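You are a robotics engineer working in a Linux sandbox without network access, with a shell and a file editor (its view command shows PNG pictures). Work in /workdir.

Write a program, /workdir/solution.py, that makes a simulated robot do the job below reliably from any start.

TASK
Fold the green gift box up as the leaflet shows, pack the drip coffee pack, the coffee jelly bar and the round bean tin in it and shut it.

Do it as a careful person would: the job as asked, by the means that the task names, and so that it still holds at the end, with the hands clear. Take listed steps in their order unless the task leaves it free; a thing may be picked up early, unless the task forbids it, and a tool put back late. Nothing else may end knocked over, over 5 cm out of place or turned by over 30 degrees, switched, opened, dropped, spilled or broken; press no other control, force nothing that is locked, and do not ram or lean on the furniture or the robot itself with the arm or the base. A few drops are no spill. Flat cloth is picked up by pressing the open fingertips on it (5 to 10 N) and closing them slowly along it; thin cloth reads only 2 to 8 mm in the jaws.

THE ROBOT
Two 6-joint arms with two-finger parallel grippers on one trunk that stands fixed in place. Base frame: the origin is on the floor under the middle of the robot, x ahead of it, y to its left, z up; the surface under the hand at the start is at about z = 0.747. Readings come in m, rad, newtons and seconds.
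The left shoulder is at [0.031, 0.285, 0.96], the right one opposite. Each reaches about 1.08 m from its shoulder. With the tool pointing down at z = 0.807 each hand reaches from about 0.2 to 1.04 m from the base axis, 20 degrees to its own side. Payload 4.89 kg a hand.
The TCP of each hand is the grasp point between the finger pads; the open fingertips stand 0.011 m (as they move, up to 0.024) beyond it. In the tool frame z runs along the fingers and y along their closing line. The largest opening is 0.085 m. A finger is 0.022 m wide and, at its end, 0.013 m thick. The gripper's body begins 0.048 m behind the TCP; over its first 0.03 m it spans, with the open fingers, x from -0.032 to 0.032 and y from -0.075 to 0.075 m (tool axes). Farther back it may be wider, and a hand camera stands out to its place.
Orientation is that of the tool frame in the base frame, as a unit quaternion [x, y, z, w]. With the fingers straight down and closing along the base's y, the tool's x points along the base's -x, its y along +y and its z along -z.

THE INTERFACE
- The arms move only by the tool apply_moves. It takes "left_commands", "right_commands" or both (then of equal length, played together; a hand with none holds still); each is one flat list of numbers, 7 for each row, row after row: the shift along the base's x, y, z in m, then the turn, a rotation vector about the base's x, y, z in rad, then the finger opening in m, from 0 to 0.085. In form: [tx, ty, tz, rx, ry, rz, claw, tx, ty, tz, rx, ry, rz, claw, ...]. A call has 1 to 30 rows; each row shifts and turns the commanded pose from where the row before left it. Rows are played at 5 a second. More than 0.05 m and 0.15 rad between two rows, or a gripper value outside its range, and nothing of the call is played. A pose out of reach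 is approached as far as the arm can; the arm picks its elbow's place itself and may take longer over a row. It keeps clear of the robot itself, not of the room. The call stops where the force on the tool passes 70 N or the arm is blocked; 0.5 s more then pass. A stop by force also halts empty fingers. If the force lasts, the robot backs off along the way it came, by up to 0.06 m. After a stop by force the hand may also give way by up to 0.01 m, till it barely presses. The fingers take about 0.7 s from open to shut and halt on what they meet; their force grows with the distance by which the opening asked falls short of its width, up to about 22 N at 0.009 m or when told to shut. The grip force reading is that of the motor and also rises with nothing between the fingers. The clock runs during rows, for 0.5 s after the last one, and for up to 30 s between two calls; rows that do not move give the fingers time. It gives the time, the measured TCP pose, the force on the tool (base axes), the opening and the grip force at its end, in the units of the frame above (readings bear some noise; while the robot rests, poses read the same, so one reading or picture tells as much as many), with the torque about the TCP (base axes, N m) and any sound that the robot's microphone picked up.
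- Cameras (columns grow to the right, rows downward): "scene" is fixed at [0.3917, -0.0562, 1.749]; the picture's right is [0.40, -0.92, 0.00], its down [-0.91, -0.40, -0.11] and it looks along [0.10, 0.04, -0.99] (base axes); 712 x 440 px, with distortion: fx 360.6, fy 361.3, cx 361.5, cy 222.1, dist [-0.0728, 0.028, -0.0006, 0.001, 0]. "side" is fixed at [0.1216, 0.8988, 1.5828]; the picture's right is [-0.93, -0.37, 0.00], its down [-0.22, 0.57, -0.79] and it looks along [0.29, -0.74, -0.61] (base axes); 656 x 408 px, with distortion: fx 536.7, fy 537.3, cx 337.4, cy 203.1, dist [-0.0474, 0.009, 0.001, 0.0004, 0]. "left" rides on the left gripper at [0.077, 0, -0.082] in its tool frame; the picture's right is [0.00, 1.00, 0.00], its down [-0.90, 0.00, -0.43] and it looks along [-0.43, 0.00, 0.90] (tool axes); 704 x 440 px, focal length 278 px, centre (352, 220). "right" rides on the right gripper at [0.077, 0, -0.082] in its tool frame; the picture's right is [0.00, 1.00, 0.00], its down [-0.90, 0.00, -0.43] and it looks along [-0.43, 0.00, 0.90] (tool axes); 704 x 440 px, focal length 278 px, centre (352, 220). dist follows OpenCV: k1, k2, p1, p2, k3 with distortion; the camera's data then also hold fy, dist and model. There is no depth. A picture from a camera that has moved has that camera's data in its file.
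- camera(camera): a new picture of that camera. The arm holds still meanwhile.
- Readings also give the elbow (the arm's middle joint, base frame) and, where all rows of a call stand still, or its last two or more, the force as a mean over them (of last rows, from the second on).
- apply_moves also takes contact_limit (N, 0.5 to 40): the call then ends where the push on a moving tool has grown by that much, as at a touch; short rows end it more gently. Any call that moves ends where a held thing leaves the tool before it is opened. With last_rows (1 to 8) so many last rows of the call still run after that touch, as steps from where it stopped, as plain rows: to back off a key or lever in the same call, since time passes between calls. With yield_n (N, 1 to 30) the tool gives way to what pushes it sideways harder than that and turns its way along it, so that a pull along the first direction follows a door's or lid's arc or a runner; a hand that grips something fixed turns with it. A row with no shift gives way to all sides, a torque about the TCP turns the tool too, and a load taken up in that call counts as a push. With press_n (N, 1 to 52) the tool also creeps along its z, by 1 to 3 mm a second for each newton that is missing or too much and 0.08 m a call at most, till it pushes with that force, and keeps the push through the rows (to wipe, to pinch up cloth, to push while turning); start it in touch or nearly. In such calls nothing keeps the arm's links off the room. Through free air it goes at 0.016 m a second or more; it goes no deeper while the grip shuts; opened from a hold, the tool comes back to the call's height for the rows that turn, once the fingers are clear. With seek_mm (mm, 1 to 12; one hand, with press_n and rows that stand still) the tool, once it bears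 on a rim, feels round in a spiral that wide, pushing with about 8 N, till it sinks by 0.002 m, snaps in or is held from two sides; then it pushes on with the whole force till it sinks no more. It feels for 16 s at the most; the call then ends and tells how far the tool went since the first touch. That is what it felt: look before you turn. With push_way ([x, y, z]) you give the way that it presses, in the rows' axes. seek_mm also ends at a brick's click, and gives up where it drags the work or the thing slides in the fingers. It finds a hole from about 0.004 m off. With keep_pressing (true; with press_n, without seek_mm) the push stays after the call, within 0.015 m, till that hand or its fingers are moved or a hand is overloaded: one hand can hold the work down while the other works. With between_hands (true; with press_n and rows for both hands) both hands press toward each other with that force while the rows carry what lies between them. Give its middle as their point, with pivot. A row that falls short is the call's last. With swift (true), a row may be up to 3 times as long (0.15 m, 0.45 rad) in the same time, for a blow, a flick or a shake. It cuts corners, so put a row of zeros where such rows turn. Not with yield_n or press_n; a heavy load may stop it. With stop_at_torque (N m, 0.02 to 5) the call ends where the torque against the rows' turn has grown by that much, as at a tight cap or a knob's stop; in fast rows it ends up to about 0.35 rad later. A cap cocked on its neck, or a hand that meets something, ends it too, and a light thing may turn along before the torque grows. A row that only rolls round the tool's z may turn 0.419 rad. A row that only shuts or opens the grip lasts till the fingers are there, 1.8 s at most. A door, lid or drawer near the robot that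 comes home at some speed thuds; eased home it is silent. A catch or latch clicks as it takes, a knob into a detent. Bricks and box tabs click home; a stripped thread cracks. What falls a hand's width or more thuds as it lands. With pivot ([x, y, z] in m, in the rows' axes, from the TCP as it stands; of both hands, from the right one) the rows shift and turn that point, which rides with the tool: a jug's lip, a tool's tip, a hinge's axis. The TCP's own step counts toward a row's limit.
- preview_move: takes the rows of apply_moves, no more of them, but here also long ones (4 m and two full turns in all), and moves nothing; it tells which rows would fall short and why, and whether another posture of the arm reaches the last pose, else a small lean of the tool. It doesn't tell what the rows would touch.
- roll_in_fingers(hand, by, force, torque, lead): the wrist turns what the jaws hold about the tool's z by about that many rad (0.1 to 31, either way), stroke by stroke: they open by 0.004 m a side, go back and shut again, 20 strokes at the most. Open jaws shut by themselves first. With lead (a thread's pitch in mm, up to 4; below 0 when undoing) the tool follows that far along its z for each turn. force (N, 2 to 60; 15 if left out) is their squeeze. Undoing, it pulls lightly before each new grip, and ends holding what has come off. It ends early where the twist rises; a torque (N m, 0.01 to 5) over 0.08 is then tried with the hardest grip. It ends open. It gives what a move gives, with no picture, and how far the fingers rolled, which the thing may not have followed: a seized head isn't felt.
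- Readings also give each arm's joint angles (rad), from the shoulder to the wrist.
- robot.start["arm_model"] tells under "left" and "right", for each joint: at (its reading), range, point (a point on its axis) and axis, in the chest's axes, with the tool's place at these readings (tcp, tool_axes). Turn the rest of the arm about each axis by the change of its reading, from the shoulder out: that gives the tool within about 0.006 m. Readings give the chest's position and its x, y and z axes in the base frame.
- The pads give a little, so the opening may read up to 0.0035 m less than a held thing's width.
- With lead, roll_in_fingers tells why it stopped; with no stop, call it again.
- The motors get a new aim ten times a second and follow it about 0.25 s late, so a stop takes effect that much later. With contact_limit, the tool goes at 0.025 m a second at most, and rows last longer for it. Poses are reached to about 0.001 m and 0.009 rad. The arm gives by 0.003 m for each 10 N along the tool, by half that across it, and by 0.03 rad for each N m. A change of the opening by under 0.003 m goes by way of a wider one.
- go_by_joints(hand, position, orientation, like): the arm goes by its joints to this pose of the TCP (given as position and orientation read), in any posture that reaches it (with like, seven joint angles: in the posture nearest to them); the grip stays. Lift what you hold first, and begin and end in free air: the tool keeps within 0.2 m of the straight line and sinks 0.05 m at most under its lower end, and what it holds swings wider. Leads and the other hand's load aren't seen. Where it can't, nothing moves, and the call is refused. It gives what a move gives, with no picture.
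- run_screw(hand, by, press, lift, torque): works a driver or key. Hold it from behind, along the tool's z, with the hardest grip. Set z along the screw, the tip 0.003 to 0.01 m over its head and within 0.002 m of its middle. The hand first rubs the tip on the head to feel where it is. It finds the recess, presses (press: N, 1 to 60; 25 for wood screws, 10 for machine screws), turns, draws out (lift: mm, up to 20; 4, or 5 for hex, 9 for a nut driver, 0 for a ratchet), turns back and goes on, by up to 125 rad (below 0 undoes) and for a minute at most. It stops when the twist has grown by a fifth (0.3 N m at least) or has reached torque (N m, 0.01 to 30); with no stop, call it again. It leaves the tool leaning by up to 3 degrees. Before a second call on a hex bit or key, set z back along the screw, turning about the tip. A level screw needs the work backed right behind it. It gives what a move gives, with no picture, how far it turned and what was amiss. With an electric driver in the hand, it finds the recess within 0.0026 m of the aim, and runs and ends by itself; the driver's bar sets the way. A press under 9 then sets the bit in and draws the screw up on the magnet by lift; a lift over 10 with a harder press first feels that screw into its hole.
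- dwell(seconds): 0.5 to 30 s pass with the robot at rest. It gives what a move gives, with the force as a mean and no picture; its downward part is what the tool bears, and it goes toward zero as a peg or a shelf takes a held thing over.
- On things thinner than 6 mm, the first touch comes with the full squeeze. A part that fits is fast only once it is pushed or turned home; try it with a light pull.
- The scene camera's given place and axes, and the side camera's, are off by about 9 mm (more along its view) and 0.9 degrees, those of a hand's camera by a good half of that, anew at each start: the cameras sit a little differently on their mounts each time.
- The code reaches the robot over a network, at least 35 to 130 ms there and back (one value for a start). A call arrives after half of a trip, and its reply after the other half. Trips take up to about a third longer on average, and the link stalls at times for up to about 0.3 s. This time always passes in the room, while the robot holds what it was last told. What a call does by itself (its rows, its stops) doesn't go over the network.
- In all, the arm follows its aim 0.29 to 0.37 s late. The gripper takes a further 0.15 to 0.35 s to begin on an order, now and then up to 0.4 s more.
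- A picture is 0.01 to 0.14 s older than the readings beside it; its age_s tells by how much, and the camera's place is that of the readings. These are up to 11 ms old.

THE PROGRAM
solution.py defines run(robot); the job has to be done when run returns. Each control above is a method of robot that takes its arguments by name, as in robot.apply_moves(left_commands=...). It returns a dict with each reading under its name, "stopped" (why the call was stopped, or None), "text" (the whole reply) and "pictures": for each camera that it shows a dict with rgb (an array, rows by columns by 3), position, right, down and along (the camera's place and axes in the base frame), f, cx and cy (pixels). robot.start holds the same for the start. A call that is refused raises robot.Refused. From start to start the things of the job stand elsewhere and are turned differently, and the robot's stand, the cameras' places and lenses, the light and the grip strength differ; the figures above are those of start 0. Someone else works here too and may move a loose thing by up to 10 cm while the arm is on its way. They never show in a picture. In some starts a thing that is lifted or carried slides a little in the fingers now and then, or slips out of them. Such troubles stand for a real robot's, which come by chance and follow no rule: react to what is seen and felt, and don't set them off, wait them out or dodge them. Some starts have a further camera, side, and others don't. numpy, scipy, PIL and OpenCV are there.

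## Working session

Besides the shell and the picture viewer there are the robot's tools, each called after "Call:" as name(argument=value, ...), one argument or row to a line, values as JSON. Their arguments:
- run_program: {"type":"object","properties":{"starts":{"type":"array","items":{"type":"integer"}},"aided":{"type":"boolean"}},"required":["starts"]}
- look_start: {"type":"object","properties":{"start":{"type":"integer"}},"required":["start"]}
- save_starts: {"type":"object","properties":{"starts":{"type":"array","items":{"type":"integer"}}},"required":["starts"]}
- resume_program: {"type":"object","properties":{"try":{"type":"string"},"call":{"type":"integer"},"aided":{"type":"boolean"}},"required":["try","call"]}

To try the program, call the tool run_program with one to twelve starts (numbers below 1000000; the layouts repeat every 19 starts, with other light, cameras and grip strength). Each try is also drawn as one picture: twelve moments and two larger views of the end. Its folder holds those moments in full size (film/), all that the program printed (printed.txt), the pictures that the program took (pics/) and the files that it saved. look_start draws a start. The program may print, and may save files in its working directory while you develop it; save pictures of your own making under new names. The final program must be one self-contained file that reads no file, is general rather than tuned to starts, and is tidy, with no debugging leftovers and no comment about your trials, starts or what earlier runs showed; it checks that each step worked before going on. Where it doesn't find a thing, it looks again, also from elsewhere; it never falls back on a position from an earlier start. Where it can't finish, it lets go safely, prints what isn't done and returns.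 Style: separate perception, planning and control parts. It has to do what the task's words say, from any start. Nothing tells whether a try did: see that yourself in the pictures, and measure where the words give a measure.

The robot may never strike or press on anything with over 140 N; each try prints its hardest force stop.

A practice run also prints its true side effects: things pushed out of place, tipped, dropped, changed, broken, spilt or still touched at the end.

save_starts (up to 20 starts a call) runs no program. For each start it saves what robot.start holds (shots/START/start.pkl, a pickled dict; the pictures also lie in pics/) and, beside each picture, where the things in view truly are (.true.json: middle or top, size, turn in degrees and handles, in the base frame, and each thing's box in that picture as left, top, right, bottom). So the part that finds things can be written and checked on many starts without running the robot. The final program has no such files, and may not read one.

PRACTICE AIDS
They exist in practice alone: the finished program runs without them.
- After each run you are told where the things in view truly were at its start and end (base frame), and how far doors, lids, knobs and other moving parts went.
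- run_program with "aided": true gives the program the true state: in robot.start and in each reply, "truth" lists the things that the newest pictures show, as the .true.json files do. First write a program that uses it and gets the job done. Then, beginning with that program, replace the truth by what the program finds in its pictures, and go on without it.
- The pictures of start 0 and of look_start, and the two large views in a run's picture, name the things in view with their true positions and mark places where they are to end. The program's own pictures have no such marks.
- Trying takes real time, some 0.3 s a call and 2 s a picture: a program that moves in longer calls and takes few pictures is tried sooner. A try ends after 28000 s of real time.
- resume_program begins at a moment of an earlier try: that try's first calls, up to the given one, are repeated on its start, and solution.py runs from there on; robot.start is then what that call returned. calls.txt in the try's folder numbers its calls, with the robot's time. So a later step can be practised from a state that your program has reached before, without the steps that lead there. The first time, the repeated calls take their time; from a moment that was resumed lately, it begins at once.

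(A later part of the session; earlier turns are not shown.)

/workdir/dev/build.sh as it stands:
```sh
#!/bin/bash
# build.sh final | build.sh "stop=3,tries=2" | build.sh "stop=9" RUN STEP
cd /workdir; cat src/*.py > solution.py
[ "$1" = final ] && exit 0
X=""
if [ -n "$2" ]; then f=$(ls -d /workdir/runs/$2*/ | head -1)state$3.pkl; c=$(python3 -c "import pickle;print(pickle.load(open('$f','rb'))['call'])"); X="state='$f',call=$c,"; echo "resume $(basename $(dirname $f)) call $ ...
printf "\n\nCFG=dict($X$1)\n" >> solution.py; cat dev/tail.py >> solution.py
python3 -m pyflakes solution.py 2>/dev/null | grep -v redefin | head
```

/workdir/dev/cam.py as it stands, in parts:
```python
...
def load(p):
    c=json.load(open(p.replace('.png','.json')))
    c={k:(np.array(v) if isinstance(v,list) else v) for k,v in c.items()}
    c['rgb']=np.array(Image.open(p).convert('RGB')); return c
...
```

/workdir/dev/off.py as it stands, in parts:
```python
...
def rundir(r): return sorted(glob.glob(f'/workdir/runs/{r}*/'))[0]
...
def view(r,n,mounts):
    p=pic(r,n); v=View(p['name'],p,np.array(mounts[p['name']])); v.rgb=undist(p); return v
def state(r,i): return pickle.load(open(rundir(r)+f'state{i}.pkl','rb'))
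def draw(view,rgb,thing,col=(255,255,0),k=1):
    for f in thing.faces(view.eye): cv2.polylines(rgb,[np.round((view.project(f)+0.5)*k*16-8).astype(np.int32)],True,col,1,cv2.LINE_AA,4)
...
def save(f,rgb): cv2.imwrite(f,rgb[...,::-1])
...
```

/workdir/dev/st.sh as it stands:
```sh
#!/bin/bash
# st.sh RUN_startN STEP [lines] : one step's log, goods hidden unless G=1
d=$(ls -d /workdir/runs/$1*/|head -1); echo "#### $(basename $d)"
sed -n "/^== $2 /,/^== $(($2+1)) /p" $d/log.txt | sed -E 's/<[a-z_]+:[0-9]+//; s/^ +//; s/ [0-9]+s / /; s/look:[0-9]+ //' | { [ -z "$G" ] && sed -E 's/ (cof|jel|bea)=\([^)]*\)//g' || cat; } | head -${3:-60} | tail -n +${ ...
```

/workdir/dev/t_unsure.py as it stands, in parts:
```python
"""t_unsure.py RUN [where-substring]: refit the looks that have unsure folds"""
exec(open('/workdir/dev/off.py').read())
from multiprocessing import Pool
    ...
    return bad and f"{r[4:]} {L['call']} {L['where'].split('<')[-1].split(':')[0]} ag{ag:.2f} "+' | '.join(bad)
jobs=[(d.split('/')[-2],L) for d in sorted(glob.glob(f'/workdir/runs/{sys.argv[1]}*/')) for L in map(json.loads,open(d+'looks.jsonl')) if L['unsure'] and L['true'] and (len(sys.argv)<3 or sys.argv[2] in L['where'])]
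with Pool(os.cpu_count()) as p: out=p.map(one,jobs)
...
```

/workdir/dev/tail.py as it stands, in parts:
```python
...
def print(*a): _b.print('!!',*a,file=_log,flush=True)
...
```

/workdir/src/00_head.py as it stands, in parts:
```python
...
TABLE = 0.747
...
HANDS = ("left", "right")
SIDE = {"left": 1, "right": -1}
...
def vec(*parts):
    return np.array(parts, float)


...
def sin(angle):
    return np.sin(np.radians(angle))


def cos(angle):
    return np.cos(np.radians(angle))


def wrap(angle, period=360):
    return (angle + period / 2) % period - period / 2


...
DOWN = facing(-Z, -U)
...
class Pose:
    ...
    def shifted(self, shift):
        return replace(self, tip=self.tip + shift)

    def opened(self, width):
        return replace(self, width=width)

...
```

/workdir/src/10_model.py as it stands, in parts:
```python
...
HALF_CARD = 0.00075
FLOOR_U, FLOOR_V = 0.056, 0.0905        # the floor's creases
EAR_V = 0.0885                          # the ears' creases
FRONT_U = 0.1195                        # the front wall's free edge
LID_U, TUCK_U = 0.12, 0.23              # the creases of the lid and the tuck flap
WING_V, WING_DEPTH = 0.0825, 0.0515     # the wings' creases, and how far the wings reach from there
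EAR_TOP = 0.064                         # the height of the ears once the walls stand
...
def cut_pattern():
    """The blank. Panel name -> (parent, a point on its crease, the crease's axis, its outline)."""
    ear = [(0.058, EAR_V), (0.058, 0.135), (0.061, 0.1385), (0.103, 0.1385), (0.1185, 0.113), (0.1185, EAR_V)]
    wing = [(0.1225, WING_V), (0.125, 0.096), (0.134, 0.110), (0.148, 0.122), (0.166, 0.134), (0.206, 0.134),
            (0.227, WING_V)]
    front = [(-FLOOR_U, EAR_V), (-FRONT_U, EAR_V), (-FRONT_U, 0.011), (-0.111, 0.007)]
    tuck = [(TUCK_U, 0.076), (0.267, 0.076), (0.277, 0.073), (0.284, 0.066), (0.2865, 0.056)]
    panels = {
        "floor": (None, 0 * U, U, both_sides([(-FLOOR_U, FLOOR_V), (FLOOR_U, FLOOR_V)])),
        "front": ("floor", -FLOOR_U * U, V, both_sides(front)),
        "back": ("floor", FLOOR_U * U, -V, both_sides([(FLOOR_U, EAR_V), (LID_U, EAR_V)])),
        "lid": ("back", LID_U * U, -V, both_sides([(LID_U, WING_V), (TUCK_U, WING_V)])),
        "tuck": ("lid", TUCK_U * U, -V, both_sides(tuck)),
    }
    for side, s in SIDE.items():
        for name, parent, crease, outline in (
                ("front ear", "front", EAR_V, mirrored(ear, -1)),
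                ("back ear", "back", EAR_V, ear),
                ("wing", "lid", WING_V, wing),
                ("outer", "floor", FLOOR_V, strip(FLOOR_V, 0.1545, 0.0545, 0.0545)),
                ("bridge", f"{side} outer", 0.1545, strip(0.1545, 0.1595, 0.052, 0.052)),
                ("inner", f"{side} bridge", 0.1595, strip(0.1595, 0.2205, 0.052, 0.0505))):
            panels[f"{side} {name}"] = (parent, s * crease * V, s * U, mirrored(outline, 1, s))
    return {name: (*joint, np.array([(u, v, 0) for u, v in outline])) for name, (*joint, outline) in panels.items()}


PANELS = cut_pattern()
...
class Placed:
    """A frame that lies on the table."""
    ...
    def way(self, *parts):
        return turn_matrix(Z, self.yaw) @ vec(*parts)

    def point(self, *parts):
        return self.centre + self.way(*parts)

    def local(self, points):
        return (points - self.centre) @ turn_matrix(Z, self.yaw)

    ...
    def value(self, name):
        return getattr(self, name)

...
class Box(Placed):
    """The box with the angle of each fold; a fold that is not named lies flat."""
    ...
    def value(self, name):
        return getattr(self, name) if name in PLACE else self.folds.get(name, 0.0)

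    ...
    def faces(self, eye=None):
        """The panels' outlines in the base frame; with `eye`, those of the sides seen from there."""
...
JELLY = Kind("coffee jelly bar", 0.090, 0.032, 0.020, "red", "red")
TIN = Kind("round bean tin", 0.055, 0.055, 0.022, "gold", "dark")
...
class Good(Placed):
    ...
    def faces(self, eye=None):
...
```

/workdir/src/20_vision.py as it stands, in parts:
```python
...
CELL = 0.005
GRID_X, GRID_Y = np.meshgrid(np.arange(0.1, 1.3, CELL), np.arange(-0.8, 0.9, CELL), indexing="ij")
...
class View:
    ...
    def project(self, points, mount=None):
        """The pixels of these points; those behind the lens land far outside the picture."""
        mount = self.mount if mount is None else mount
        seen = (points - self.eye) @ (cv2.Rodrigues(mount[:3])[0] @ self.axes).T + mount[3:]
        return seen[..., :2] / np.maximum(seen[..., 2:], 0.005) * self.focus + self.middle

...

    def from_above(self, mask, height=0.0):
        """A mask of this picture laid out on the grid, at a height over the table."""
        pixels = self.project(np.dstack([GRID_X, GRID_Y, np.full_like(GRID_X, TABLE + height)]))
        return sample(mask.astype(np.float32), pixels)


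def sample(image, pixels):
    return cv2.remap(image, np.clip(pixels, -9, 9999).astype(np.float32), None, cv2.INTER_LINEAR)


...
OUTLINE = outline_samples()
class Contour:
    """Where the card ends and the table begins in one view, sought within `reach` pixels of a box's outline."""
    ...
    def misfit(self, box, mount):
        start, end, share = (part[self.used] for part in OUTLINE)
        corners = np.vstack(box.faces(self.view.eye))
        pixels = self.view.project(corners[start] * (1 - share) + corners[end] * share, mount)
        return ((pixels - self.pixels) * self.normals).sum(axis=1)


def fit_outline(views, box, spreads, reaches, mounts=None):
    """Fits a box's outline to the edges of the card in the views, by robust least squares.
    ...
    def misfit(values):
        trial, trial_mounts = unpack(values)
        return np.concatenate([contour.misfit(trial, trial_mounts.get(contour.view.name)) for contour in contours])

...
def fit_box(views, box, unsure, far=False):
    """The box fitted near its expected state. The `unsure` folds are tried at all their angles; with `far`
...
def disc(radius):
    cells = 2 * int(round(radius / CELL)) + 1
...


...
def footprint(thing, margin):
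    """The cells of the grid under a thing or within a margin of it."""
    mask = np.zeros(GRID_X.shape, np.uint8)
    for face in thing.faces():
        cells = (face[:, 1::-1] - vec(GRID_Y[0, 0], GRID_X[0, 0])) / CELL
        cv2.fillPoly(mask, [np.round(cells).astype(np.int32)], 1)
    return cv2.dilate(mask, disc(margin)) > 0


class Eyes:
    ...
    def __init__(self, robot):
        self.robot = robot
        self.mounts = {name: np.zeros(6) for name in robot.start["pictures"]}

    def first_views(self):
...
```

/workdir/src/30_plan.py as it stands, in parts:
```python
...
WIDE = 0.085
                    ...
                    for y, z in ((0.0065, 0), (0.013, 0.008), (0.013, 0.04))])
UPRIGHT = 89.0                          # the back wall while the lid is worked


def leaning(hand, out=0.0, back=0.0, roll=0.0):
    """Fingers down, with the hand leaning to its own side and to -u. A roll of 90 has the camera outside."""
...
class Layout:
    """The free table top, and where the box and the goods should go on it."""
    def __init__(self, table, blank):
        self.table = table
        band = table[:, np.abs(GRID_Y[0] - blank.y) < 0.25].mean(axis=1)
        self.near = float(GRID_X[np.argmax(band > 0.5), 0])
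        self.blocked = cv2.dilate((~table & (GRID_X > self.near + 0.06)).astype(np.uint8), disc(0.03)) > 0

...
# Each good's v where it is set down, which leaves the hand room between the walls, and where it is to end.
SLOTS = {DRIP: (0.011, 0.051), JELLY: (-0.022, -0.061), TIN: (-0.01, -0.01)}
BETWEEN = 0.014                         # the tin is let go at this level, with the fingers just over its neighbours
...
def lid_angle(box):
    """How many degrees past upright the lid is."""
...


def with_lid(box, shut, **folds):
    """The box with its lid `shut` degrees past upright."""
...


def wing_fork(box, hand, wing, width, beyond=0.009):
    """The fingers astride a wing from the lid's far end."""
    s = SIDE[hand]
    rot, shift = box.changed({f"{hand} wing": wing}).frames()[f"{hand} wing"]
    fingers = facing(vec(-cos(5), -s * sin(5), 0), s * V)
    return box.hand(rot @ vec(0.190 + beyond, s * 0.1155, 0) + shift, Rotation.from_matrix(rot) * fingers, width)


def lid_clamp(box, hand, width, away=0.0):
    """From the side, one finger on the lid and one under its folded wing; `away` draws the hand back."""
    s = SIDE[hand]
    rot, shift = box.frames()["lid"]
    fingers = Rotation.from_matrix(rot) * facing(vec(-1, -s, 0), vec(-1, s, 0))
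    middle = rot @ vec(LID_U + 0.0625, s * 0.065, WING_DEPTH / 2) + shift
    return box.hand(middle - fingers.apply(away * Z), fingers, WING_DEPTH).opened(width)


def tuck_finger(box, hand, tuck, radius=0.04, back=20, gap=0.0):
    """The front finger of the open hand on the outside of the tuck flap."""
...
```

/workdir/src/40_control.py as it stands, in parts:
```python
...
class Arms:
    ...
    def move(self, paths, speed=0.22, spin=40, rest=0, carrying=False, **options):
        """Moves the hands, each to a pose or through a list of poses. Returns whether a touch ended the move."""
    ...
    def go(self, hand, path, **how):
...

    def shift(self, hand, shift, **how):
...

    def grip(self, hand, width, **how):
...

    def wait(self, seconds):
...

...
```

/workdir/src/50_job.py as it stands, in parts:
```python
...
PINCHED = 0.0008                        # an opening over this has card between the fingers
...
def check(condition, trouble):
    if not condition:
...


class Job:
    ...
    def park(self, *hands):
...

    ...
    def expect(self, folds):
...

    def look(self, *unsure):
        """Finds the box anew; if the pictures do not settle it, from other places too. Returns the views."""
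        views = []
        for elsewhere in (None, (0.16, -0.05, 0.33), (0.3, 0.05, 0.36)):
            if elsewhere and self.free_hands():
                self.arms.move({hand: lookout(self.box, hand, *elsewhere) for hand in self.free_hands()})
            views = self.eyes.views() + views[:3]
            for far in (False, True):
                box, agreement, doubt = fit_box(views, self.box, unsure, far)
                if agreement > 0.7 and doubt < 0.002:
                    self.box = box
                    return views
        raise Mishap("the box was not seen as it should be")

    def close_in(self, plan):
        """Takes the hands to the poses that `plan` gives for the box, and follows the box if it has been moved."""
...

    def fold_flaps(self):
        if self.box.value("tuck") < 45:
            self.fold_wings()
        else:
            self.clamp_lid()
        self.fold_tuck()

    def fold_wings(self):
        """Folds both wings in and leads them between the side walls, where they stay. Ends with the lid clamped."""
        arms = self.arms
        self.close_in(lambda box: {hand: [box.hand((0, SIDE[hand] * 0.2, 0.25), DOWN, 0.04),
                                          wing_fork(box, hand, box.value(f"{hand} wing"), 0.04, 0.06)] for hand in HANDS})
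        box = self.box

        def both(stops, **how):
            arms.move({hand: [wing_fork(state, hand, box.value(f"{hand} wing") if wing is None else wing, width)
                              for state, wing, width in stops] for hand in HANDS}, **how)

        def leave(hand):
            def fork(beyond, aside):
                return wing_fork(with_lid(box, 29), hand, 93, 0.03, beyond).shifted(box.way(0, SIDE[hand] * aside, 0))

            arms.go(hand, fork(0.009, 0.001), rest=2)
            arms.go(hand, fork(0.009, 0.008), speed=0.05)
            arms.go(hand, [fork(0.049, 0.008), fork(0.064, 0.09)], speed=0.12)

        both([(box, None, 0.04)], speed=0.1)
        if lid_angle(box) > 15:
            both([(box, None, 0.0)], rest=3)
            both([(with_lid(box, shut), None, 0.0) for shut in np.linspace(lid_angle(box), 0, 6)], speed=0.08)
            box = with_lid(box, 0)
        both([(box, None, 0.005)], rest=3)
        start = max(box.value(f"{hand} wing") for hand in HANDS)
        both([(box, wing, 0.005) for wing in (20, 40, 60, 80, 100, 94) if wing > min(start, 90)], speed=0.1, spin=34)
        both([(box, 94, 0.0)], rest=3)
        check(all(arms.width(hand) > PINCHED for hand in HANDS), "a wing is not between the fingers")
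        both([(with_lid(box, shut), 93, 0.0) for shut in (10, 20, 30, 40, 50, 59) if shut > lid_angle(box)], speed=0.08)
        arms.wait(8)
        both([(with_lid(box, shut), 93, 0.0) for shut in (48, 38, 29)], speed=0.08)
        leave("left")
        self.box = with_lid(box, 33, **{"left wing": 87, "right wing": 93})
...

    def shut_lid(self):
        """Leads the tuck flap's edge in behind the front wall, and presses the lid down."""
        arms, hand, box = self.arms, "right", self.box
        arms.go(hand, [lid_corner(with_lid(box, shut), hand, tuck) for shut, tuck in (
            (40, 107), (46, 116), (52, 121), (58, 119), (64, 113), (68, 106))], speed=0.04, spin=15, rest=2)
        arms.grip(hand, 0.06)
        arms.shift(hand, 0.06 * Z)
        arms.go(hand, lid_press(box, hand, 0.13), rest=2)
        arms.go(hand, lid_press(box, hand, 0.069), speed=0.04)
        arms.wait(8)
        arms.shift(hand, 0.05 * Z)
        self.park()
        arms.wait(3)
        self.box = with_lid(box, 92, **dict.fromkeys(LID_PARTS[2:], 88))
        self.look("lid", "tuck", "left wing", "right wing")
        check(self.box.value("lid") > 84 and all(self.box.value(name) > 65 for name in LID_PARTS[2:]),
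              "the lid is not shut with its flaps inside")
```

View /workdir/dev/m.png

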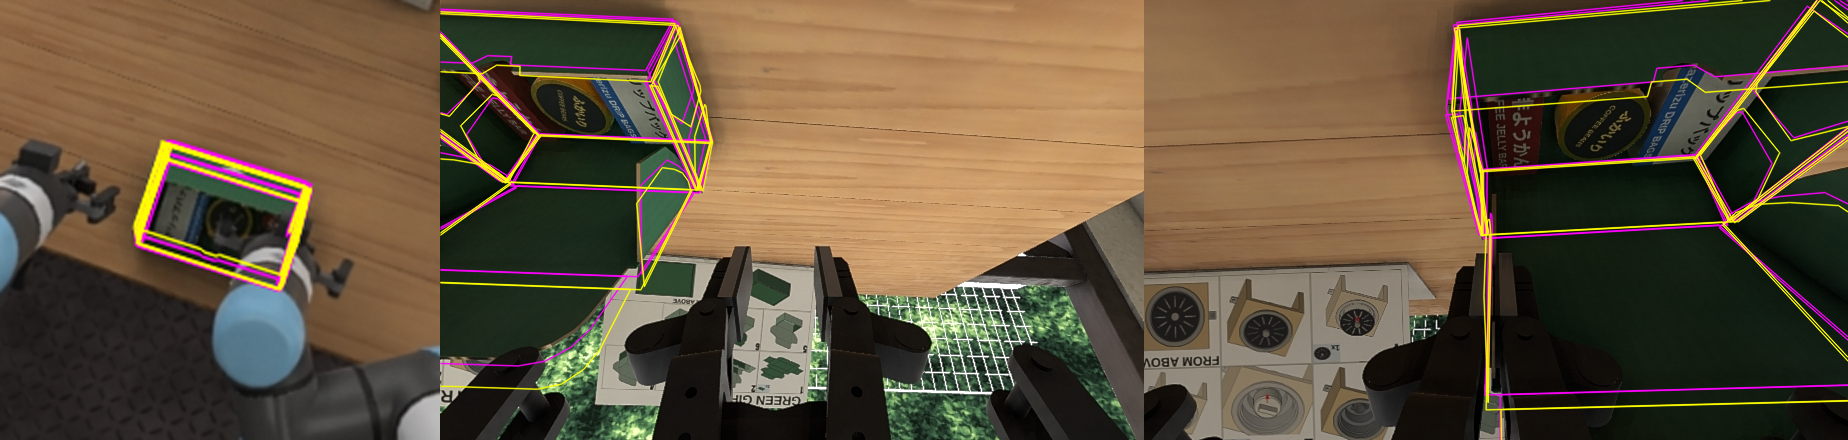

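```bash
cd /workdir && python3 - <<'EOF'
import json,glob
for f in glob.glob('shots/4/pics/*.true.json'):
    for t in json.load(open(f))['things']:
        if 'wing' in t['name']: print({k:v for k,v in t.items() if k in('name','size','centre','pivot')})
EOF
python3 - <<'EOF'
p='/workdir/src/20_vision.py'; s=open(p).read()
def rep(a,b):
    global s
    assert s.count(a)==1,a
    s=s.replace(a,b)
rep('''    def from_above(self, mask, height=0.0):''','''    def keep_to(self, table):
        """Forgets the card that has no table behind it: pictures and plants farther off are green too."""
        rows, columns = np.indices(self.size, np.float32)
        rays = np.dstack([(np.dstack([columns, rows]) - self.middle) / self.focus, np.ones(self.size)]) @ self.axes
        spots = self.eye + rays * (TABLE - self.eye[2]) / np.minimum(rays[..., 2:], -0.01)
        self.colours["card"] &= sample(table.astype(np.float32), grid_cells(spots)) > 0.5

    def from_above(self, mask, height=0.0):''')
rep('''def sample(image, pixels):''','''def grid_cells(points):
    """The column and the row of the grid under each point."""
    return (points[..., 1::-1] - vec(GRID_Y[0, 0], GRID_X[0, 0])) / CELL


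def sample(image, pixels):''')
rep('''        cells = (face[:, 1::-1] - vec(GRID_Y[0, 0], GRID_X[0, 0])) / CELL
        cv2.fillPoly(mask, [np.round(cells).astype(np.int32)], 1)''','''        cv2.fillPoly(mask, [np.round(grid_cells(face)).astype(np.int32)], 1)''')
open(p,'w').write(s)
EOF
cat > dev/t_mask.py <<'EOF'
exec(open('/workdir/dev/off.py').read())
from multiprocessing import Pool
ab=lambda n:''.join(w[0] for w in n.split()) if ' ' in n else n[:2]
def one(a):
    r,L=a; views=[view(r,n,{name:m}) for n,name,m in L['pics']]; st=state(r,1); t=Box(**L['true']); out=[]
    lay=Layout(st['table'],Placed(0,st['y0'])); mask=(cv2.dilate(st['table'].astype(np.uint8),disc(0.02))>0)|(GRID_X<lay.near+0.05)
    for k in(0,1):
        if k: [v.keep_to(mask) for v in views]
        b,ag,d=fit_box(views,Box(**L['prior']),tuple(L['unsure'])); e=t.local(b.centre)*1e3
        out.append((ag,np.hypot(*e[:2]),abs(wrap(b.yaw-t.yaw)),max([abs(b.value(n)-t.value(n)) for n in L['unsure']],default=0)))
    rng=np.random.default_rng(L['call']); P=Box(**L['prior']); a=rng.uniform(0,360); d=rng.uniform(.015,.1)
    b,ag,_=fit_box(views,replace(P,x=P.x+d*cos(a),y=P.y+d*sin(a),yaw=P.yaw+rng.uniform(-20,20)),tuple(L['unsure']))
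    return r,L['call'],L['where'].split('<')[-1].split(':')[0],out,(ag,np.hypot(*t.local(b.centre)[:2])*1e3,abs(wrap(b.yaw-t.yaw)))
jobs=[(d.split('/')[-2],L) for d in sorted(glob.glob(f'/workdir/runs/{sys.argv[1]}*/')) for L in map(json.loads,open(d+'looks.jsonl')) if L['true'] and not L['far']]
with Pool(2) as p: R=p.map(one,jobs)
A=np.array([r[3] for r in R]); print(len(R),'mean',np.round(A.mean(0),2).tolist())
for r,c,w,o,_ in R:
    if min(o[0][0],o[1][0])<0.75 or max(o[0][1],o[1][1])>4 or max(o[0][3],o[1][3])>9: print(r[4:],c,w,*[np.round(x,2).tolist() for x in o])
print('wrong fits:',sorted([(round(m[0],2),round(m[1]),round(m[2])) for *_,m in R if m[1]>5 or m[2]>3])[-14:])
EOF
time python3 dev/t_mask.py 045 | sed 's/np.float64//g'
```

```text
{'name': 'green gift box left lid wing', 'centre': [0.668, 0.266, 0.748], 'pivot': [0.681, 0.246, 0.748]}
{'name': 'green gift box left lid wing', 'centre': [0.668, 0.266, 0.748], 'pivot': [0.681, 0.246, 0.748]}
{'name': 'green gift box left lid wing', 'centre': [0.668, 0.266, 0.748], 'pivot': [0.681, 0.246, 0.748]}
{'name': 'green gift box left lid wing', 'centre': [0.668, 0.266, 0.748], 'pivot': [0.681, 0.246, 0.748]}
190 mean [[0.9, 1.49, 0.29, 1.09], [0.9, 1.5, 0.29, 1.03]]
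start1 430 fold_wings [0.68, 2.6, 0.61, 0.56] [0.71, 2.6, 0.61, 0.56]
start1 433 fold_wings [0.7, 2.52, 0.7, 0.76] [0.73, 2.52, 0.7, 0.76]
start1 436 fold_wings [0.7, 2.31, 0.79, 0.71] [0.74, 2.33, 0.79, 0.82]
start6 124 hold_front [0.69, 2.7, 0.38, 0.0] [0.69, 2.7, 0.38, 0.0]
start6 128 hold_front [0.75, 2.53, 0.13, 0.0] [0.75, 2.53, 0.13, 0.0]
start6 471 fold_wings [0.71, 1.45, 0.48, 0.82] [0.74, 1.44, 0.47, 1.07]
start6 494 shut_lid [0.97, 1.71, 0.07, 16.73] [0.97, 1.71, 0.07, 16.73]
start8 446 fold_wings [0.82, 2.11, 0.39, 14.12] [0.8, 1.8, 0.6, 4.87]
start8 456 fold_wings [0.78, 0.87, 0.08, 9.29] [0.82, 0.87, 0.06, 7.22]
start8 473 look [0.95, 1.1, 0.12, 12.16] [0.95, 1.1, 0.12, 12.16]
start8 477 close_in [0.65, 3.09, 0.43, 0.0] [0.66, 3.27, 0.23, 0.0]
start8 480 close_in [0.67, 2.2, 0.87, 0.0] [0.71, 3.41, 0.48, 0.0]
start8 483 close_in [0.66, 2.54, 0.87, 0.0] [0.7, 3.42, 0.44, 0.0]
start8 495 look [0.96, 1.59, 0.17, 16.34] [0.96, 1.59, 0.17, 16.34]
start8 520 look [0.92, 1.64, 0.16, 47.12] [0.92, 1.64, 0.16, 47.12]
wrong fits: [((0.23), 48, 87), ((0.3), 91, 0), ((0.75), 6, 1), ((0.87), 5, 0)]
real	4m55.720s
user	9m3.858s
sys	0m7.765s
```

```bash
cd /workdir && python3 - <<'EOF'
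exec(open('/workdir/dev/off.py').read())
r='045_start3'; st=state(r,1); M=st['mounts']; b=Box(**st['box']); tiles=[]
cal=[l for l in open(rundir(r)+'log.txt') if l.startswith('CAL')][0]; ns=eval(cal[cal.index('[(') :]); 
for n,c in ns[:8]:
    v=view(r,n,M); im=v.rgb.copy(); k=3; im=cv2.resize(im,None,fx=k,fy=k,interpolation=cv2.INTER_CUBIC); draw(v,im,b,k=k)
    for s in(1,-1):
        p=(v.project(b.point(0.175,s*0.11,0))*k).astype(int)
        if 200<p[0]<im.shape[1]-200 and 200<p[1]<im.shape[0]-200: tiles.append(im[p[1]-200:p[1]+200,p[0]-200:p[0]+200])
L=[json.loads(l) for l in open(rundir(r)+'looks.jsonl')]; L=[l for l in L if l['call']==442][0]
n,name,m=L['pics'][1]; v=view(r,n,{name:m}); im=cv2.resize(v.rgb,None,fx=2,fy=2,interpolation=cv2.INTER_CUBIC); draw(v,im,Box(**L['true']),(255,0,255),2); tiles=tiles[:2]+[im[230:630,200:600]]
save('/workdir/dev/m.png',np.hstack(tiles))
EOF
```

```text
(no output)
```

View /workdir/dev/m.png

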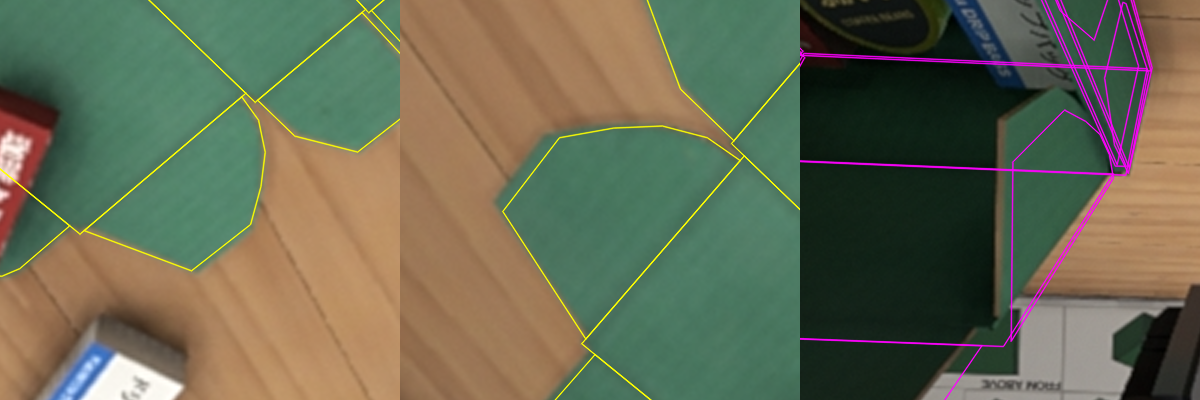

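```bash
cd /workdir && cat > dev/t_outline.py <<'EOF'
exec(open('/workdir/dev/off.py').read())
import collections
names=[(n,i) for n,(*_,o) in PANELS.items() for i in range(len(o))]; acc=collections.defaultdict(list)
for r in ['045_start1','045_start3','045_start6','045_start8','043_start0','043_start2','043_start4','043_start5','043_start13','043_start18']:
    cal=[l for l in open(rundir(r)+'log.txt') if l.startswith('CAL')][0]; ns=eval(cal[cal.index('[(') :]); M={k:np.zeros(6) for k in state(r,1)['mounts']}
    views=[view(r,n,M) for n,c in ns]
    for v in views: v.mount=M[v.name]
    b,ag,_=fit_outline(views,Box(**state(r,1)['box']),{"x":.03,"y":.03,"yaw":5.},(14,10,8,5,3,2,2),M); print(r,round(ag,3),end='; ')
    for v in views:
        if v.name not in HANDS: continue
        c=Contour(v,b,5); err=c.misfit(b,v.mount); st,en,sh=(p[c.used] for p in OUTLINE); C=np.vstack(b.faces(v.eye)); P=C[st]*(1-sh)+C[en]*sh
        d=C[en]-C[st]; nrm=np.cross(d,Z); nrm/=np.linalg.norm(nrm,axis=1,keepdims=True)
        scale=np.abs(((v.project(P+nrm*1e-3)-v.project(P))*c.normals).sum(1))
        for s_,e_,k,h in zip(st,err,scale,sh[:,0]):
            n,i=names[s_]
            if k>0.5: acc[(n.replace('left ','').replace('right ',''),i)].append((h,-e_/k))
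print()
for (n,i),a in sorted(acc.items()):
    a=np.array(a); o=PANELS.get(n,PANELS.get('left '+n))[3]
    if len(a)>25: print(n,i,np.round(o[i,:2]*1e3,1),np.round(o[(i+1)%len(o),:2]*1e3,1),len(a),[round(float(np.median(a[m,1])),1) for m in(a[:,0]<=.5,a[:,0]>=.5)])
EOF
python3 dev/t_outline.py
```

```text
045_start1 0.889; 045_start3 0.897; 045_start6 0.895; 045_start8 0.896; 043_start0 0.9; 043_start2 0.914; 043_start4 0.882; 043_start5 0.885; 043_start13 0.902; 043_start18 0.895; 
back ear 2 [ 61.  138.5] [103.  138.5] 1145 [0.6, 0.6]
back ear 3 [103.  138.5] [118.5 113. ] 714 [-0.8, -1.2]
back ear 4 [118.5 113. ] [118.5  88.5] 565 [-2.0, -1.3]
bridge 1 [ 52.  154.5] [ 52.  159.5] 142 [1.0, 1.0]
bridge 3 [-52.  159.5] [-52.  154.5] 103 [0.9, 0.9]
front 1 [-119.5   88.5] [-119.5   11. ] 672 [-0.1, -0.1]
front 2 [-119.5   11. ] [-111.    7.] 58 [-0.9, -0.9]
front 3 [-111.    7.] [-111.   -7.] 131 [-1.5, -1.5]
front 4 [-111.   -7.] [-119.5  -11. ] 59 [-0.9, -0.9]
front 5 [-119.5  -11. ] [-119.5  -88.5] 783 [-0.1, -0.0]
front ear 2 [-61.  138.5] [-103.   138.5] 718 [0.6, 0.7]
front ear 3 [-103.   138.5] [-118.5  113. ] 310 [-0.5, -0.9]
front ear 4 [-118.5  113. ] [-118.5   88.5] 289 [-1.9, -1.0]
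inner 1 [ 52.  159.5] [ 50.5 220.5] 1428 [0.7, 0.1]
inner 2 [ 50.5 220.5] [-50.5 220.5] 1346 [0.8, 0.9]
inner 3 [-50.5 220.5] [-52.  159.5] 1017 [0.0, 0.7]
lid 0 [120.   82.5] [230.   82.5] 77 [1.5, -0.9]
lid 1 [230.   82.5] [230.  -82.5] 82 [-1.3, -1.3]
lid 2 [230.  -82.5] [120.  -82.5] 63 [-1.0, 1.6]
outer 1 [54.5 90.5] [ 54.5 154.5] 461 [nan, 1.6]
outer 3 [-54.5 154.5] [-54.5  90.5] 321 [1.7, 0.3]
tuck 0 [230.  76.] [267.  76.] 388 [1.6, 1.6]
tuck 1 [267.  76.] [277.  73.] 82 [1.7, 1.4]
tuck 2 [277.  73.] [284.  66.] 32 [1.1, 1.1]
tuck 3 [284.  66.] [286.5  56. ] 46 [0.5, 0.4]
tuck 4 [286.5  56. ] [286.5 -56. ] 736 [0.4, 0.4]
tuck 5 [286.5 -56. ] [284. -66.] 65 [0.6, 0.6]
tuck 6 [284. -66.] [277. -73.] 33 [0.9, 0.9]
tuck 7 [277. -73.] [267. -76.] 85 [1.1, 1.5]
tuck 8 [267. -76.] [230. -76.] 386 [1.4, 1.4]
wing 0 [122.5  82.5] [125.  96.] 124 [0.2, -0.2]
wing 1 [125.  96.] [134. 110.] 450 [-0.1, -0.1]
wing 2 [134. 110.] [148. 122.] 440 [0.2, 0.7]
wing 3 [148. 122.] [166. 134.] 560 [1.2, 1.4]
wing 4 [166. 134.] [206. 134.] 812 [3.1, 3.1]
wing 5 [206. 134.] [227.   82.5] 1040 [-0.8, -1.8]
numpy/_core/fromnumeric.py:3860: RuntimeWarning: Mean of empty slice.
  return _methods._mean(a, axis=axis, dtype=dtype,
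numpy/_core/_methods.py:144: RuntimeWarning: invalid value encountered in scalar divide
  ret = ret.dtype.type(ret / rcount)
```

```bash
cd /workdir && python3 dev/goods.py 045 | cut -c1-120; G=1 dev/st.sh 045_start6 13 22 5; G=1 dev/st.sh 045_start8 13 8; grep -h "^GOOD" runs/045_start[13]/log.txt | tail -32 | awk '{printf "%s %s %s %s; ", $2,$3,$5,$6}'
```

```text
#### 045_start1
  299 find_inside:1445 L[0,1,0]w0.0 box(597,63,2)
  319 carry:1206 L[0,-1,0]w51.3 cof(-2,11,83,-1,0)
  320 put_down:1213 L[-1,0,1]w51.3 cof(-5,11,13,-1,0)
  330 push:1465 L[0,-1,0]w0.0 cof(-1,50,13,-1,0)
  357 carry:1206 L[0,1,0]w31.8 jel(-1,-22,82,-1,0)
  358 put_down:1213 L[0,0,1]w31.8 jel(-2,-22,12,-1,0)
  368 push:1465 L[1,0,0]w0.0 jel(-4,-64,12,-5,0)
  395 carry:1206 R[0,0,0]w55.3 bea(-3,-10,85,0,0)
  396 put_down:1213 R[1,1,0]w55.3 bea(-2,-9,23,0,0)
  397 put_down:1217 R[0,0,-1]w60.6 bea(-2,-9,13,0,0)
#### 045_start3
  320 find_inside:1445 L[0,0,0]w0.1 box(610,62,1)
  340 carry:1206 L[0,0,-1]w51.1 cof(0,10,88,-2,0)
  341 put_down:1213 L[0,0,-2]w51.1 cof(2,9,14,-2,0)
  351 push:1465 L[-1,-1,0]w0.1 cof(5,51,13,-2,0)
  378 carry:1206 L[0,0,0]w32.1 jel(-2,-23,86,-2,0)
  379 put_down:1213 L[0,-1,-1]w32.1 jel(-2,-22,13,-2,0)
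  389 push:1465 L[0,0,0]w0.0 jel(-6,-62,12,-2,0)
  416 carry:1206 R[1,-1,-1]w54.9 bea(-2,-9,83,0,0)
  417 put_down:1213 R[0,0,0]w54.9 bea(-1,-10,22,0,0)
  418 put_down:1217 R[1,0,1]w60.3 bea(-1,-10,13,0,0)
#### 045_start6
  316 find_inside:1445 L[0,0,-1]w0.1 box(650,68,2)
  336 carry:1206 L[1,0,-1]w51.1 cof(0,13,85,0,0)
  337 put_down:1213 L[-1,0,1]w51.1 cof(0,13,13,0,0)
  347 push:1465 L[-1,0,0]w0.1 cof(1,52,13,0,0)
!! Trying again: the coffee jelly bar is not in the fingers.
  398 carry:1206 L[0,0,-1]w32.1 jel(-3,-24,85,0,0)
  399 put_down:1213 L[0,0,0]w32.1 jel(-3,-20,12,0,0)
  409 push:1465 L[1,0,0]w0.0 jel(-4,-62,12,-3,0)
  436 carry:1206 R[0,0,0]w55.1 bea(2,-10,87,0,0)
  437 put_down:1213 R[1,0,0]w55.1 bea(1,-11,25,0,0)
  438 put_down:1217 R[1,0,0]w60.8 bea(1,-11,13,0,0)
#### 045_start8
  320 find_inside:1445 L[1,0,1]w0.0 box(609,66,2)
  340 carry:1206 L[0,0,0]w51.2 cof(-3,14,82,-2,0)
  341 put_down:1213 L[2,1,0]w51.2 cof(-5,14,13,-2,0)
  351 push:1465 L[-1,0,0]w0.0 cof(-3,48,13,0,0)
  382 carry:1206 L[1,1,-1]w31.7 jel(-2,-26,86,-1,0)
  383 put_down:1213 L[0,-1,0]w31.7 jel(-2,-23,12,-1,0)
  393 push:1465 L[0,0,0]w0.0 jel(-5,-63,12,-1,0)
  420 carry:1206 R[0,0,0]w54.9 bea(4,-9,85,0,0)
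  421 put_down:1213 R[-1,0,1]w54.9 bea(3,-8,23,0,0)
  422 put_down:1217 R[0,0,0]w60.2 bea(3,-8,13,0,0)
#### 045_start6
358 park:1065 L[0,0,0]w85.1 R[0,0,0]w84.7 
GOOD 361 jelly (887,399,68) q0.82 e(-1.0,0.0,-2)
362 pick:1182 L[0,0,1]w85.1 
GOOD 363 jelly (888,402,71) q0.95 e(0.0,3.0,1)
364 pick:1182 L[0,0,0]w85.1 
GOOD 365 jelly (888,403,70) q0.92 e(0.0,4.0,0)
366 pick:1193 L[0,0,1]w52.2 
367 pick:1194 L[0,0,0]w52.2 
368 pick:1196 L[0,1,0]w32.0 jel=(886,399,10,-110,0)
369 carry:1206 L[0,0,-1]w0.2 jel=(882,403,10,-108,0)
!! Trying again: the coffee jelly bar is not in the fingers.
370 withdraw:1110 L[1,1,-1]w0.2 
>> stopped in row 1 (left hand): the held thing left the tool; the commanded pose is now the measured one
371 withdraw:1110 L[1,-1,1]w0.2 
372 withdraw:1110 L[0,0,-1]w0.2 
373 withdraw:1111 L[0,0,0]w0.2 
374 park:1065 L[0,0,-1]w84.9 R[1,-1,0]w84.7 
LOOK 377 ag0.88 d0.2 e(1.5,1.0,0.0) lb=94/88 rfe=83/90
#### 045_start8
358 find_inside:1445 L[0,0,-1]w0.0 
LOOK 361 ag0.94 d0.2 e(1.7,-0.3,-0.5) lb=97/88 lbe=82/90 lfe=79/90
GOOD 361 jelly none
362 park:1065 L[0,0,0]w85.2 R[0,0,0]w85.2 
GOOD 365 jelly none
366 find:1170 L[0,-1,0]w85.2 R[0,-1,0]w85.2 
GOOD 369 jelly (850,472,0) q0.86 e(3.0,-1.0,0)
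386 bean q0.76 e(2.0,0.5,0); 403 bean q0.79 e(1.5,0.0,0); 18 coffee q0.98 e(2.0,-1.0,0); 18 jelly q0.90 e(0.0,-1.0,0); 18 bean q0.58 e(1.5,1.5,0); 20 bean q0.65 e(1.0,1.0,0); 22 bean q0.65 e(0.5,2.0,0); 38 coffee q0.98 e(2.0,-1.0,0); 38 jelly q0.88 e(0.0,-1.5,1); 38 bean q0.85 e(-3.0,0.0,0); 40 jelly q0.97 e(2.0,0.0,-1); 42 jelly q0.98 e(2.0,0.0,0); 58 coffee q0.97 e(1.5,-2.5,1); 58 jelly q0.92 e(-1.0,-1.0,0); 58 bean q0.55 e(-4.5,0.5,0); 323 coffee  ; 327 coffee q0.96 e(0.5,-3.0,6); 329 coffee q0.99 e(1.5,-1.0,0); 331 coffee q0.98 e(2.0,0.0,1); 348 coffee q0.87 e(3.0,-1.0,0); 356 coffee q0.66 e(2.5,-2.0,-1); 361 jelly  ; 365 jelly q0.82 e(-2.5,-1.0,-0); 367 jelly q0.92 e(2.0,-1.0,-2); 369 jelly q0.92 e(3.0,-1.0,0); 386 jelly q0.91 e(2.5,-2.0,1); 394 jelly q0.65 e(3.5,-2.0,-0); 399 bean  ; 403 bean q0.50 e(-4.0,-2.5,0); 405 bean q0.65 e(1.0,1.0,0); 407 bean q0.66 e(1.5,1.0,0); 424 bean q0.57 e(0.5,0.5,0); 
```

```bash
cd /workdir
python3 - <<'EOF'
def rep(a,b):
    global s
    assert s.count(a)==1,a
    s=s.replace(a,b)
p='src/10_model.py'; s=open(p).read()
a=s.index('    ear = ['); b=s.index('    panels = {')
s=s[:a]+'''    ear = [(0.058, EAR_V), (0.058, 0.135), (0.061, 0.139), (0.1018, 0.139), (0.1165, 0.114), (0.1172, EAR_V)]
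    wing = [(0.1225, WING_V), (0.125, 0.096), (0.134, 0.110), (0.1475, 0.1228), (0.169, 0.137), (0.204, 0.137),
            (0.2248, WING_V)]
    front = [(-FLOOR_U, EAR_V), (-FRONT_U, EAR_V), (-FRONT_U, 0.012), (-0.1095, 0.007)]
    tuck = [(TUCK_U, 0.0775), (0.267, 0.0775), (0.2778, 0.0742), (0.2847, 0.0665), (0.287, 0.056)]
'''+s[b:]
rep('0.1545, 0.0545, 0.0545','0.1545, 0.056, 0.056'); rep('0.1595, 0.052, 0.052','0.1595, 0.053, 0.053'); rep('0.1595, 0.2205, 0.052, 0.0505','0.1595, 0.2212, 0.053, 0.0505')
rep('''0.0825, 0.0515     # the wings' creases, and how far the wings reach from there''','''0.0825, 0.056      # the wings' creases, and how far a folded wing reaches from the lid's back''')
open(p,'w').write(s)

p='src/20_vision.py'; s=open(p).read()
rep('''        self.mounts = {name: np.zeros(6) for name in robot.start["pictures"]}
''','''        self.mounts = {name: np.zeros(6) for name in robot.start["pictures"]}
''')
open(p,'w').write(s)

p='src/30_plan.py'; s=open(p).read()
rep('''(0.011, 0.051), JELLY: (-0.022, -0.061), TIN: (-0.01, -0.01)}''','''(0.011, 0.051), JELLY: (-0.022, -0.059), TIN: (-0.009, -0.009)}''')
rep('''        self.blocked =''','''        self.backdrop = (cv2.dilate(table.astype(np.uint8), disc(0.02)) > 0) | (GRID_X < self.near + 0.05)
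        self.blocked =''')
rep('''vec(LID_U + 0.0625, s * 0.065, WING_DEPTH / 2)''','''vec(LID_U + 0.061, s * 0.065, WING_DEPTH / 2 - HALF_CARD)''')
rep('''UPRIGHT = 89.0                          # the back wall while the lid is worked
''','''UPRIGHT = 89.0                          # the back wall while the lid is worked
AJAR = 34.0                             # the lid while the tuck flap is folded: the wings are just inside the walls
FOLDED = 65.0                           # a flap that is folded further than this cannot be outside its wall
''')
open(p,'w').write(s)

p='src/50_job.py'; s=open(p).read()
rep('''            views = self.eyes.views() + views[:3]
''','''            views = self.eyes.views() + views[:3]
            for view in views[:3]:
                view.keep_to(self.layout.backdrop)
''')
rep('agreement > 0.7 and','agreement > 0.55 and')
a=s.index('    def fold_flaps')
s=s[:a]+'''    def fold_flaps(self):
        if self.box.value("tuck") < 45:
            self.fold_wings()
        else:
            self.clamp_lid()
        self.fold_tuck()

    def fold_wings(self):
        """Folds both wings in and leads them between the side walls, where they stay. Ends with the lid clamped."""
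        arms = self.arms
        wings = {hand: self.box.value(f"{hand} wing") for hand in HANDS}
        wings = {hand: 93 if wing > FOLDED else wing for hand, wing in wings.items()}
        self.close_in(lambda box: {hand: [box.hand((0, SIDE[hand] * 0.22, 0.25), DOWN, 0.04),
                                          *[wing_fork(box, hand, wings[hand], 0.04, 0.06, aside) for aside in (0.06, 0)]]
                                   for hand in HANDS})
        box = self.box

        def both(stops, **how):
            arms.move({hand: [wing_fork(state, hand, wings[hand] if wing is None else wing, width)
                              for state, wing, width in stops] for hand in HANDS}, **how)

        def leave(hand):
            fork = partial(wing_fork, with_lid(box, AJAR - 1), hand, 93, 0.03)
            arms.go(hand, fork(aside=0.001), rest=2)
            arms.go(hand, fork(aside=0.008), speed=0.05)
            arms.go(hand, [fork(0.04, 0.008), fork(0.055, 0.09)], speed=0.12)

        both([(box, None, 0.04)], speed=0.1)
        if lid_angle(box) > 15 and min(wings.values()) < FOLDED:
            both([(box, None, 0.0)], rest=3)
            both([(with_lid(box, shut), None, 0.0) for shut in np.linspace(lid_angle(box), 0, 6)], speed=0.08)
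            box = with_lid(box, 0)
        both([(box, None, 0.005)], rest=3)
        both([(box, wing, 0.005) for wing in (20, 40, 60, 80, 100, 94) if wing > min(wings.values())], speed=0.1, spin=34)
        both([(box, 94, 0.0)], rest=3)
        check(all(arms.width(hand) > PINCHED for hand in HANDS), "a wing is not between the fingers")
        if lid_angle(box) < 40:
            both([(with_lid(box, shut), 93, 0.0) for shut in np.linspace(lid_angle(box), 59, 7)[1:]], speed=0.08)
            arms.wait(8)
            box = with_lid(box, 59)
        both([(with_lid(box, shut), 93, 0.0) for shut in np.linspace(lid_angle(box), AJAR - 1, 4)[1:]], speed=0.08)
        leave("left")
        self.box = with_lid(box, AJAR, **{"left wing": 87, "right wing": 93})
        self.look()
        self.box = with_lid(self.box, AJAR)
        self.clamp_lid()
        leave("right")
        self.expect({"right wing": 87})
        self.look("right wing")
        check(self.box.value("right wing") > FOLDED, "the right wing is outside its wall")

    def clamp_lid(self):
        """The left hand holds the lid still, leaving room for the tuck flap's swing."""
        arms, clamp = self.arms, partial(lid_clamp, self.box, "left")
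        arms.go("left", [clamp(0.13), clamp(0.06)])
        arms.go("left", clamp(0), speed=0.06)
        arms.grip("left", WING_DEPTH - 0.008)
        self.check_clamp()

    def check_clamp(self):
        check(self.arms.width("left") > WING_DEPTH - 0.006, "the lid and its left wing are not between the fingers")

    def fold_tuck(self):
        """Folds the tuck flap far enough to set its crease. The finger stays on it when the lid is let go."""
        arms, box, start = self.arms, with_lid(self.box, AJAR), self.box.value("tuck")
        arms.go("right", [tuck_finger(box, "right", start, gap=0.04).shifted(box.way(0, -0.13, 0.02)),
                          tuck_finger(box, "right", start, gap=0.03)])
        arms.go("right", [tuck_finger(box, "right", tuck, back=25 if tuck > 100 else 20)
                          for tuck in (start, 10, 30, 50, 70, 90, 110, 125, 135) if tuck >= start], speed=0.08)
        arms.wait(7)
        arms.go("right", [tuck_finger(box, "right", tuck, 0.037) for tuck in (115, 95)], speed=0.08)
        self.check_clamp()
        arms.grip("left", 0.072)
        arms.shift("left", arms.aim["left"].rot.apply(-0.12 * Z), speed=0.1)
        self.park("left")
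        self.box = with_lid(box, 37, tuck=97)
        self.look()

'''+s[s.index('    def shut_lid'):]
rep('''self.box.value("lid") > 84 and all(self.box.value(name) > 65 for''','''lid_angle(self.box) > 84 and all(self.box.value(name) > FOLDED for''')
rep('with_lid(box, 92, **','with_lid(box, 90, **')
open(p,'w').write(s)

p='src/30_plan.py'; s=open(p).read()
rep('''def wing_fork(box, hand, wing, width, beyond=0.009):
    """The fingers astride a wing from the lid's far end."""''','''def wing_fork(box, hand, wing, width, away=0.0, aside=0.0):
    """The fingers astride a wing from the lid's far end; `away` draws the hand back and `aside` outward."""''')
rep('''    return box.hand(rot @ vec(0.190 + beyond, s * 0.1155, 0) + shift, Rotation.from_matrix(rot) * fingers, width)''',
'''    middle = rot @ vec(0.199 + away, s * 0.1155, 0) + shift
    return box.hand(middle + s * aside * V, Rotation.from_matrix(rot) * fingers, width)''')
rep('def lid_clamp(box, hand, width, away=0.0):','def lid_clamp(box, hand, away):')
rep('fingers, WING_DEPTH).opened(width)','fingers, WING_DEPTH).opened(WIDE)')
open(p,'w').write(s)
p='src/50_job.py'; s=open(p).read()
rep('0.04, 0.06, aside) for aside','0.04, 0.05, aside) for aside')
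open(p,'w').write(s)
EOF
grep -n "wing_fork(box" src/30_plan.py; python3 dev/t_outline.py 2>/dev/null | awk 'NR==1{print;next}{n=$(NF-1);m=$NF; gsub(/[][,]/,"",n); gsub(/[][,]/,"",m); if(n*n>0.6||m*m>0.6)print}'; python3 dev/dry.py 0 5 9 2>&1 | tail -5 | cut -c1-200;  dev/build.sh "tries=3"
```

```text
255:def wing_fork(box, hand, wing, width, away=0.0, aside=0.0):
045_start1 0.991; 045_start3 1.002; 045_start6 0.999; 045_start8 1.001; 043_start0 0.999; 043_start2 1.002; 043_start4 1.0; 043_start5 0.995; 043_start13 0.996; 043_start18 0.999; 
back ear 1 [ 58. 135.] [ 61. 139.] 41 [-1.0, -1.0]
front ear 1 [-58. 135.] [-61. 139.] 46 [-0.8, -0.8]
lid 0 [120.   82.5] [230.   82.5] 84 [1.4, -0.7]
lid 1 [230.   82.5] [230.  -82.5] 88 [-1.2, -1.2]
lid 2 [230.  -82.5] [120.  -82.5] 77 [-0.5, 1.8]
0 near 0.31 goal (0.42,0.07) moved [] {}
5 near 0.55 goal (0.64,0.07) moved [] {'3': (np.float64(0.81), np.float64(1.9))}
9 near 0.55 goal (0.64,0.07) moved [] {}
```

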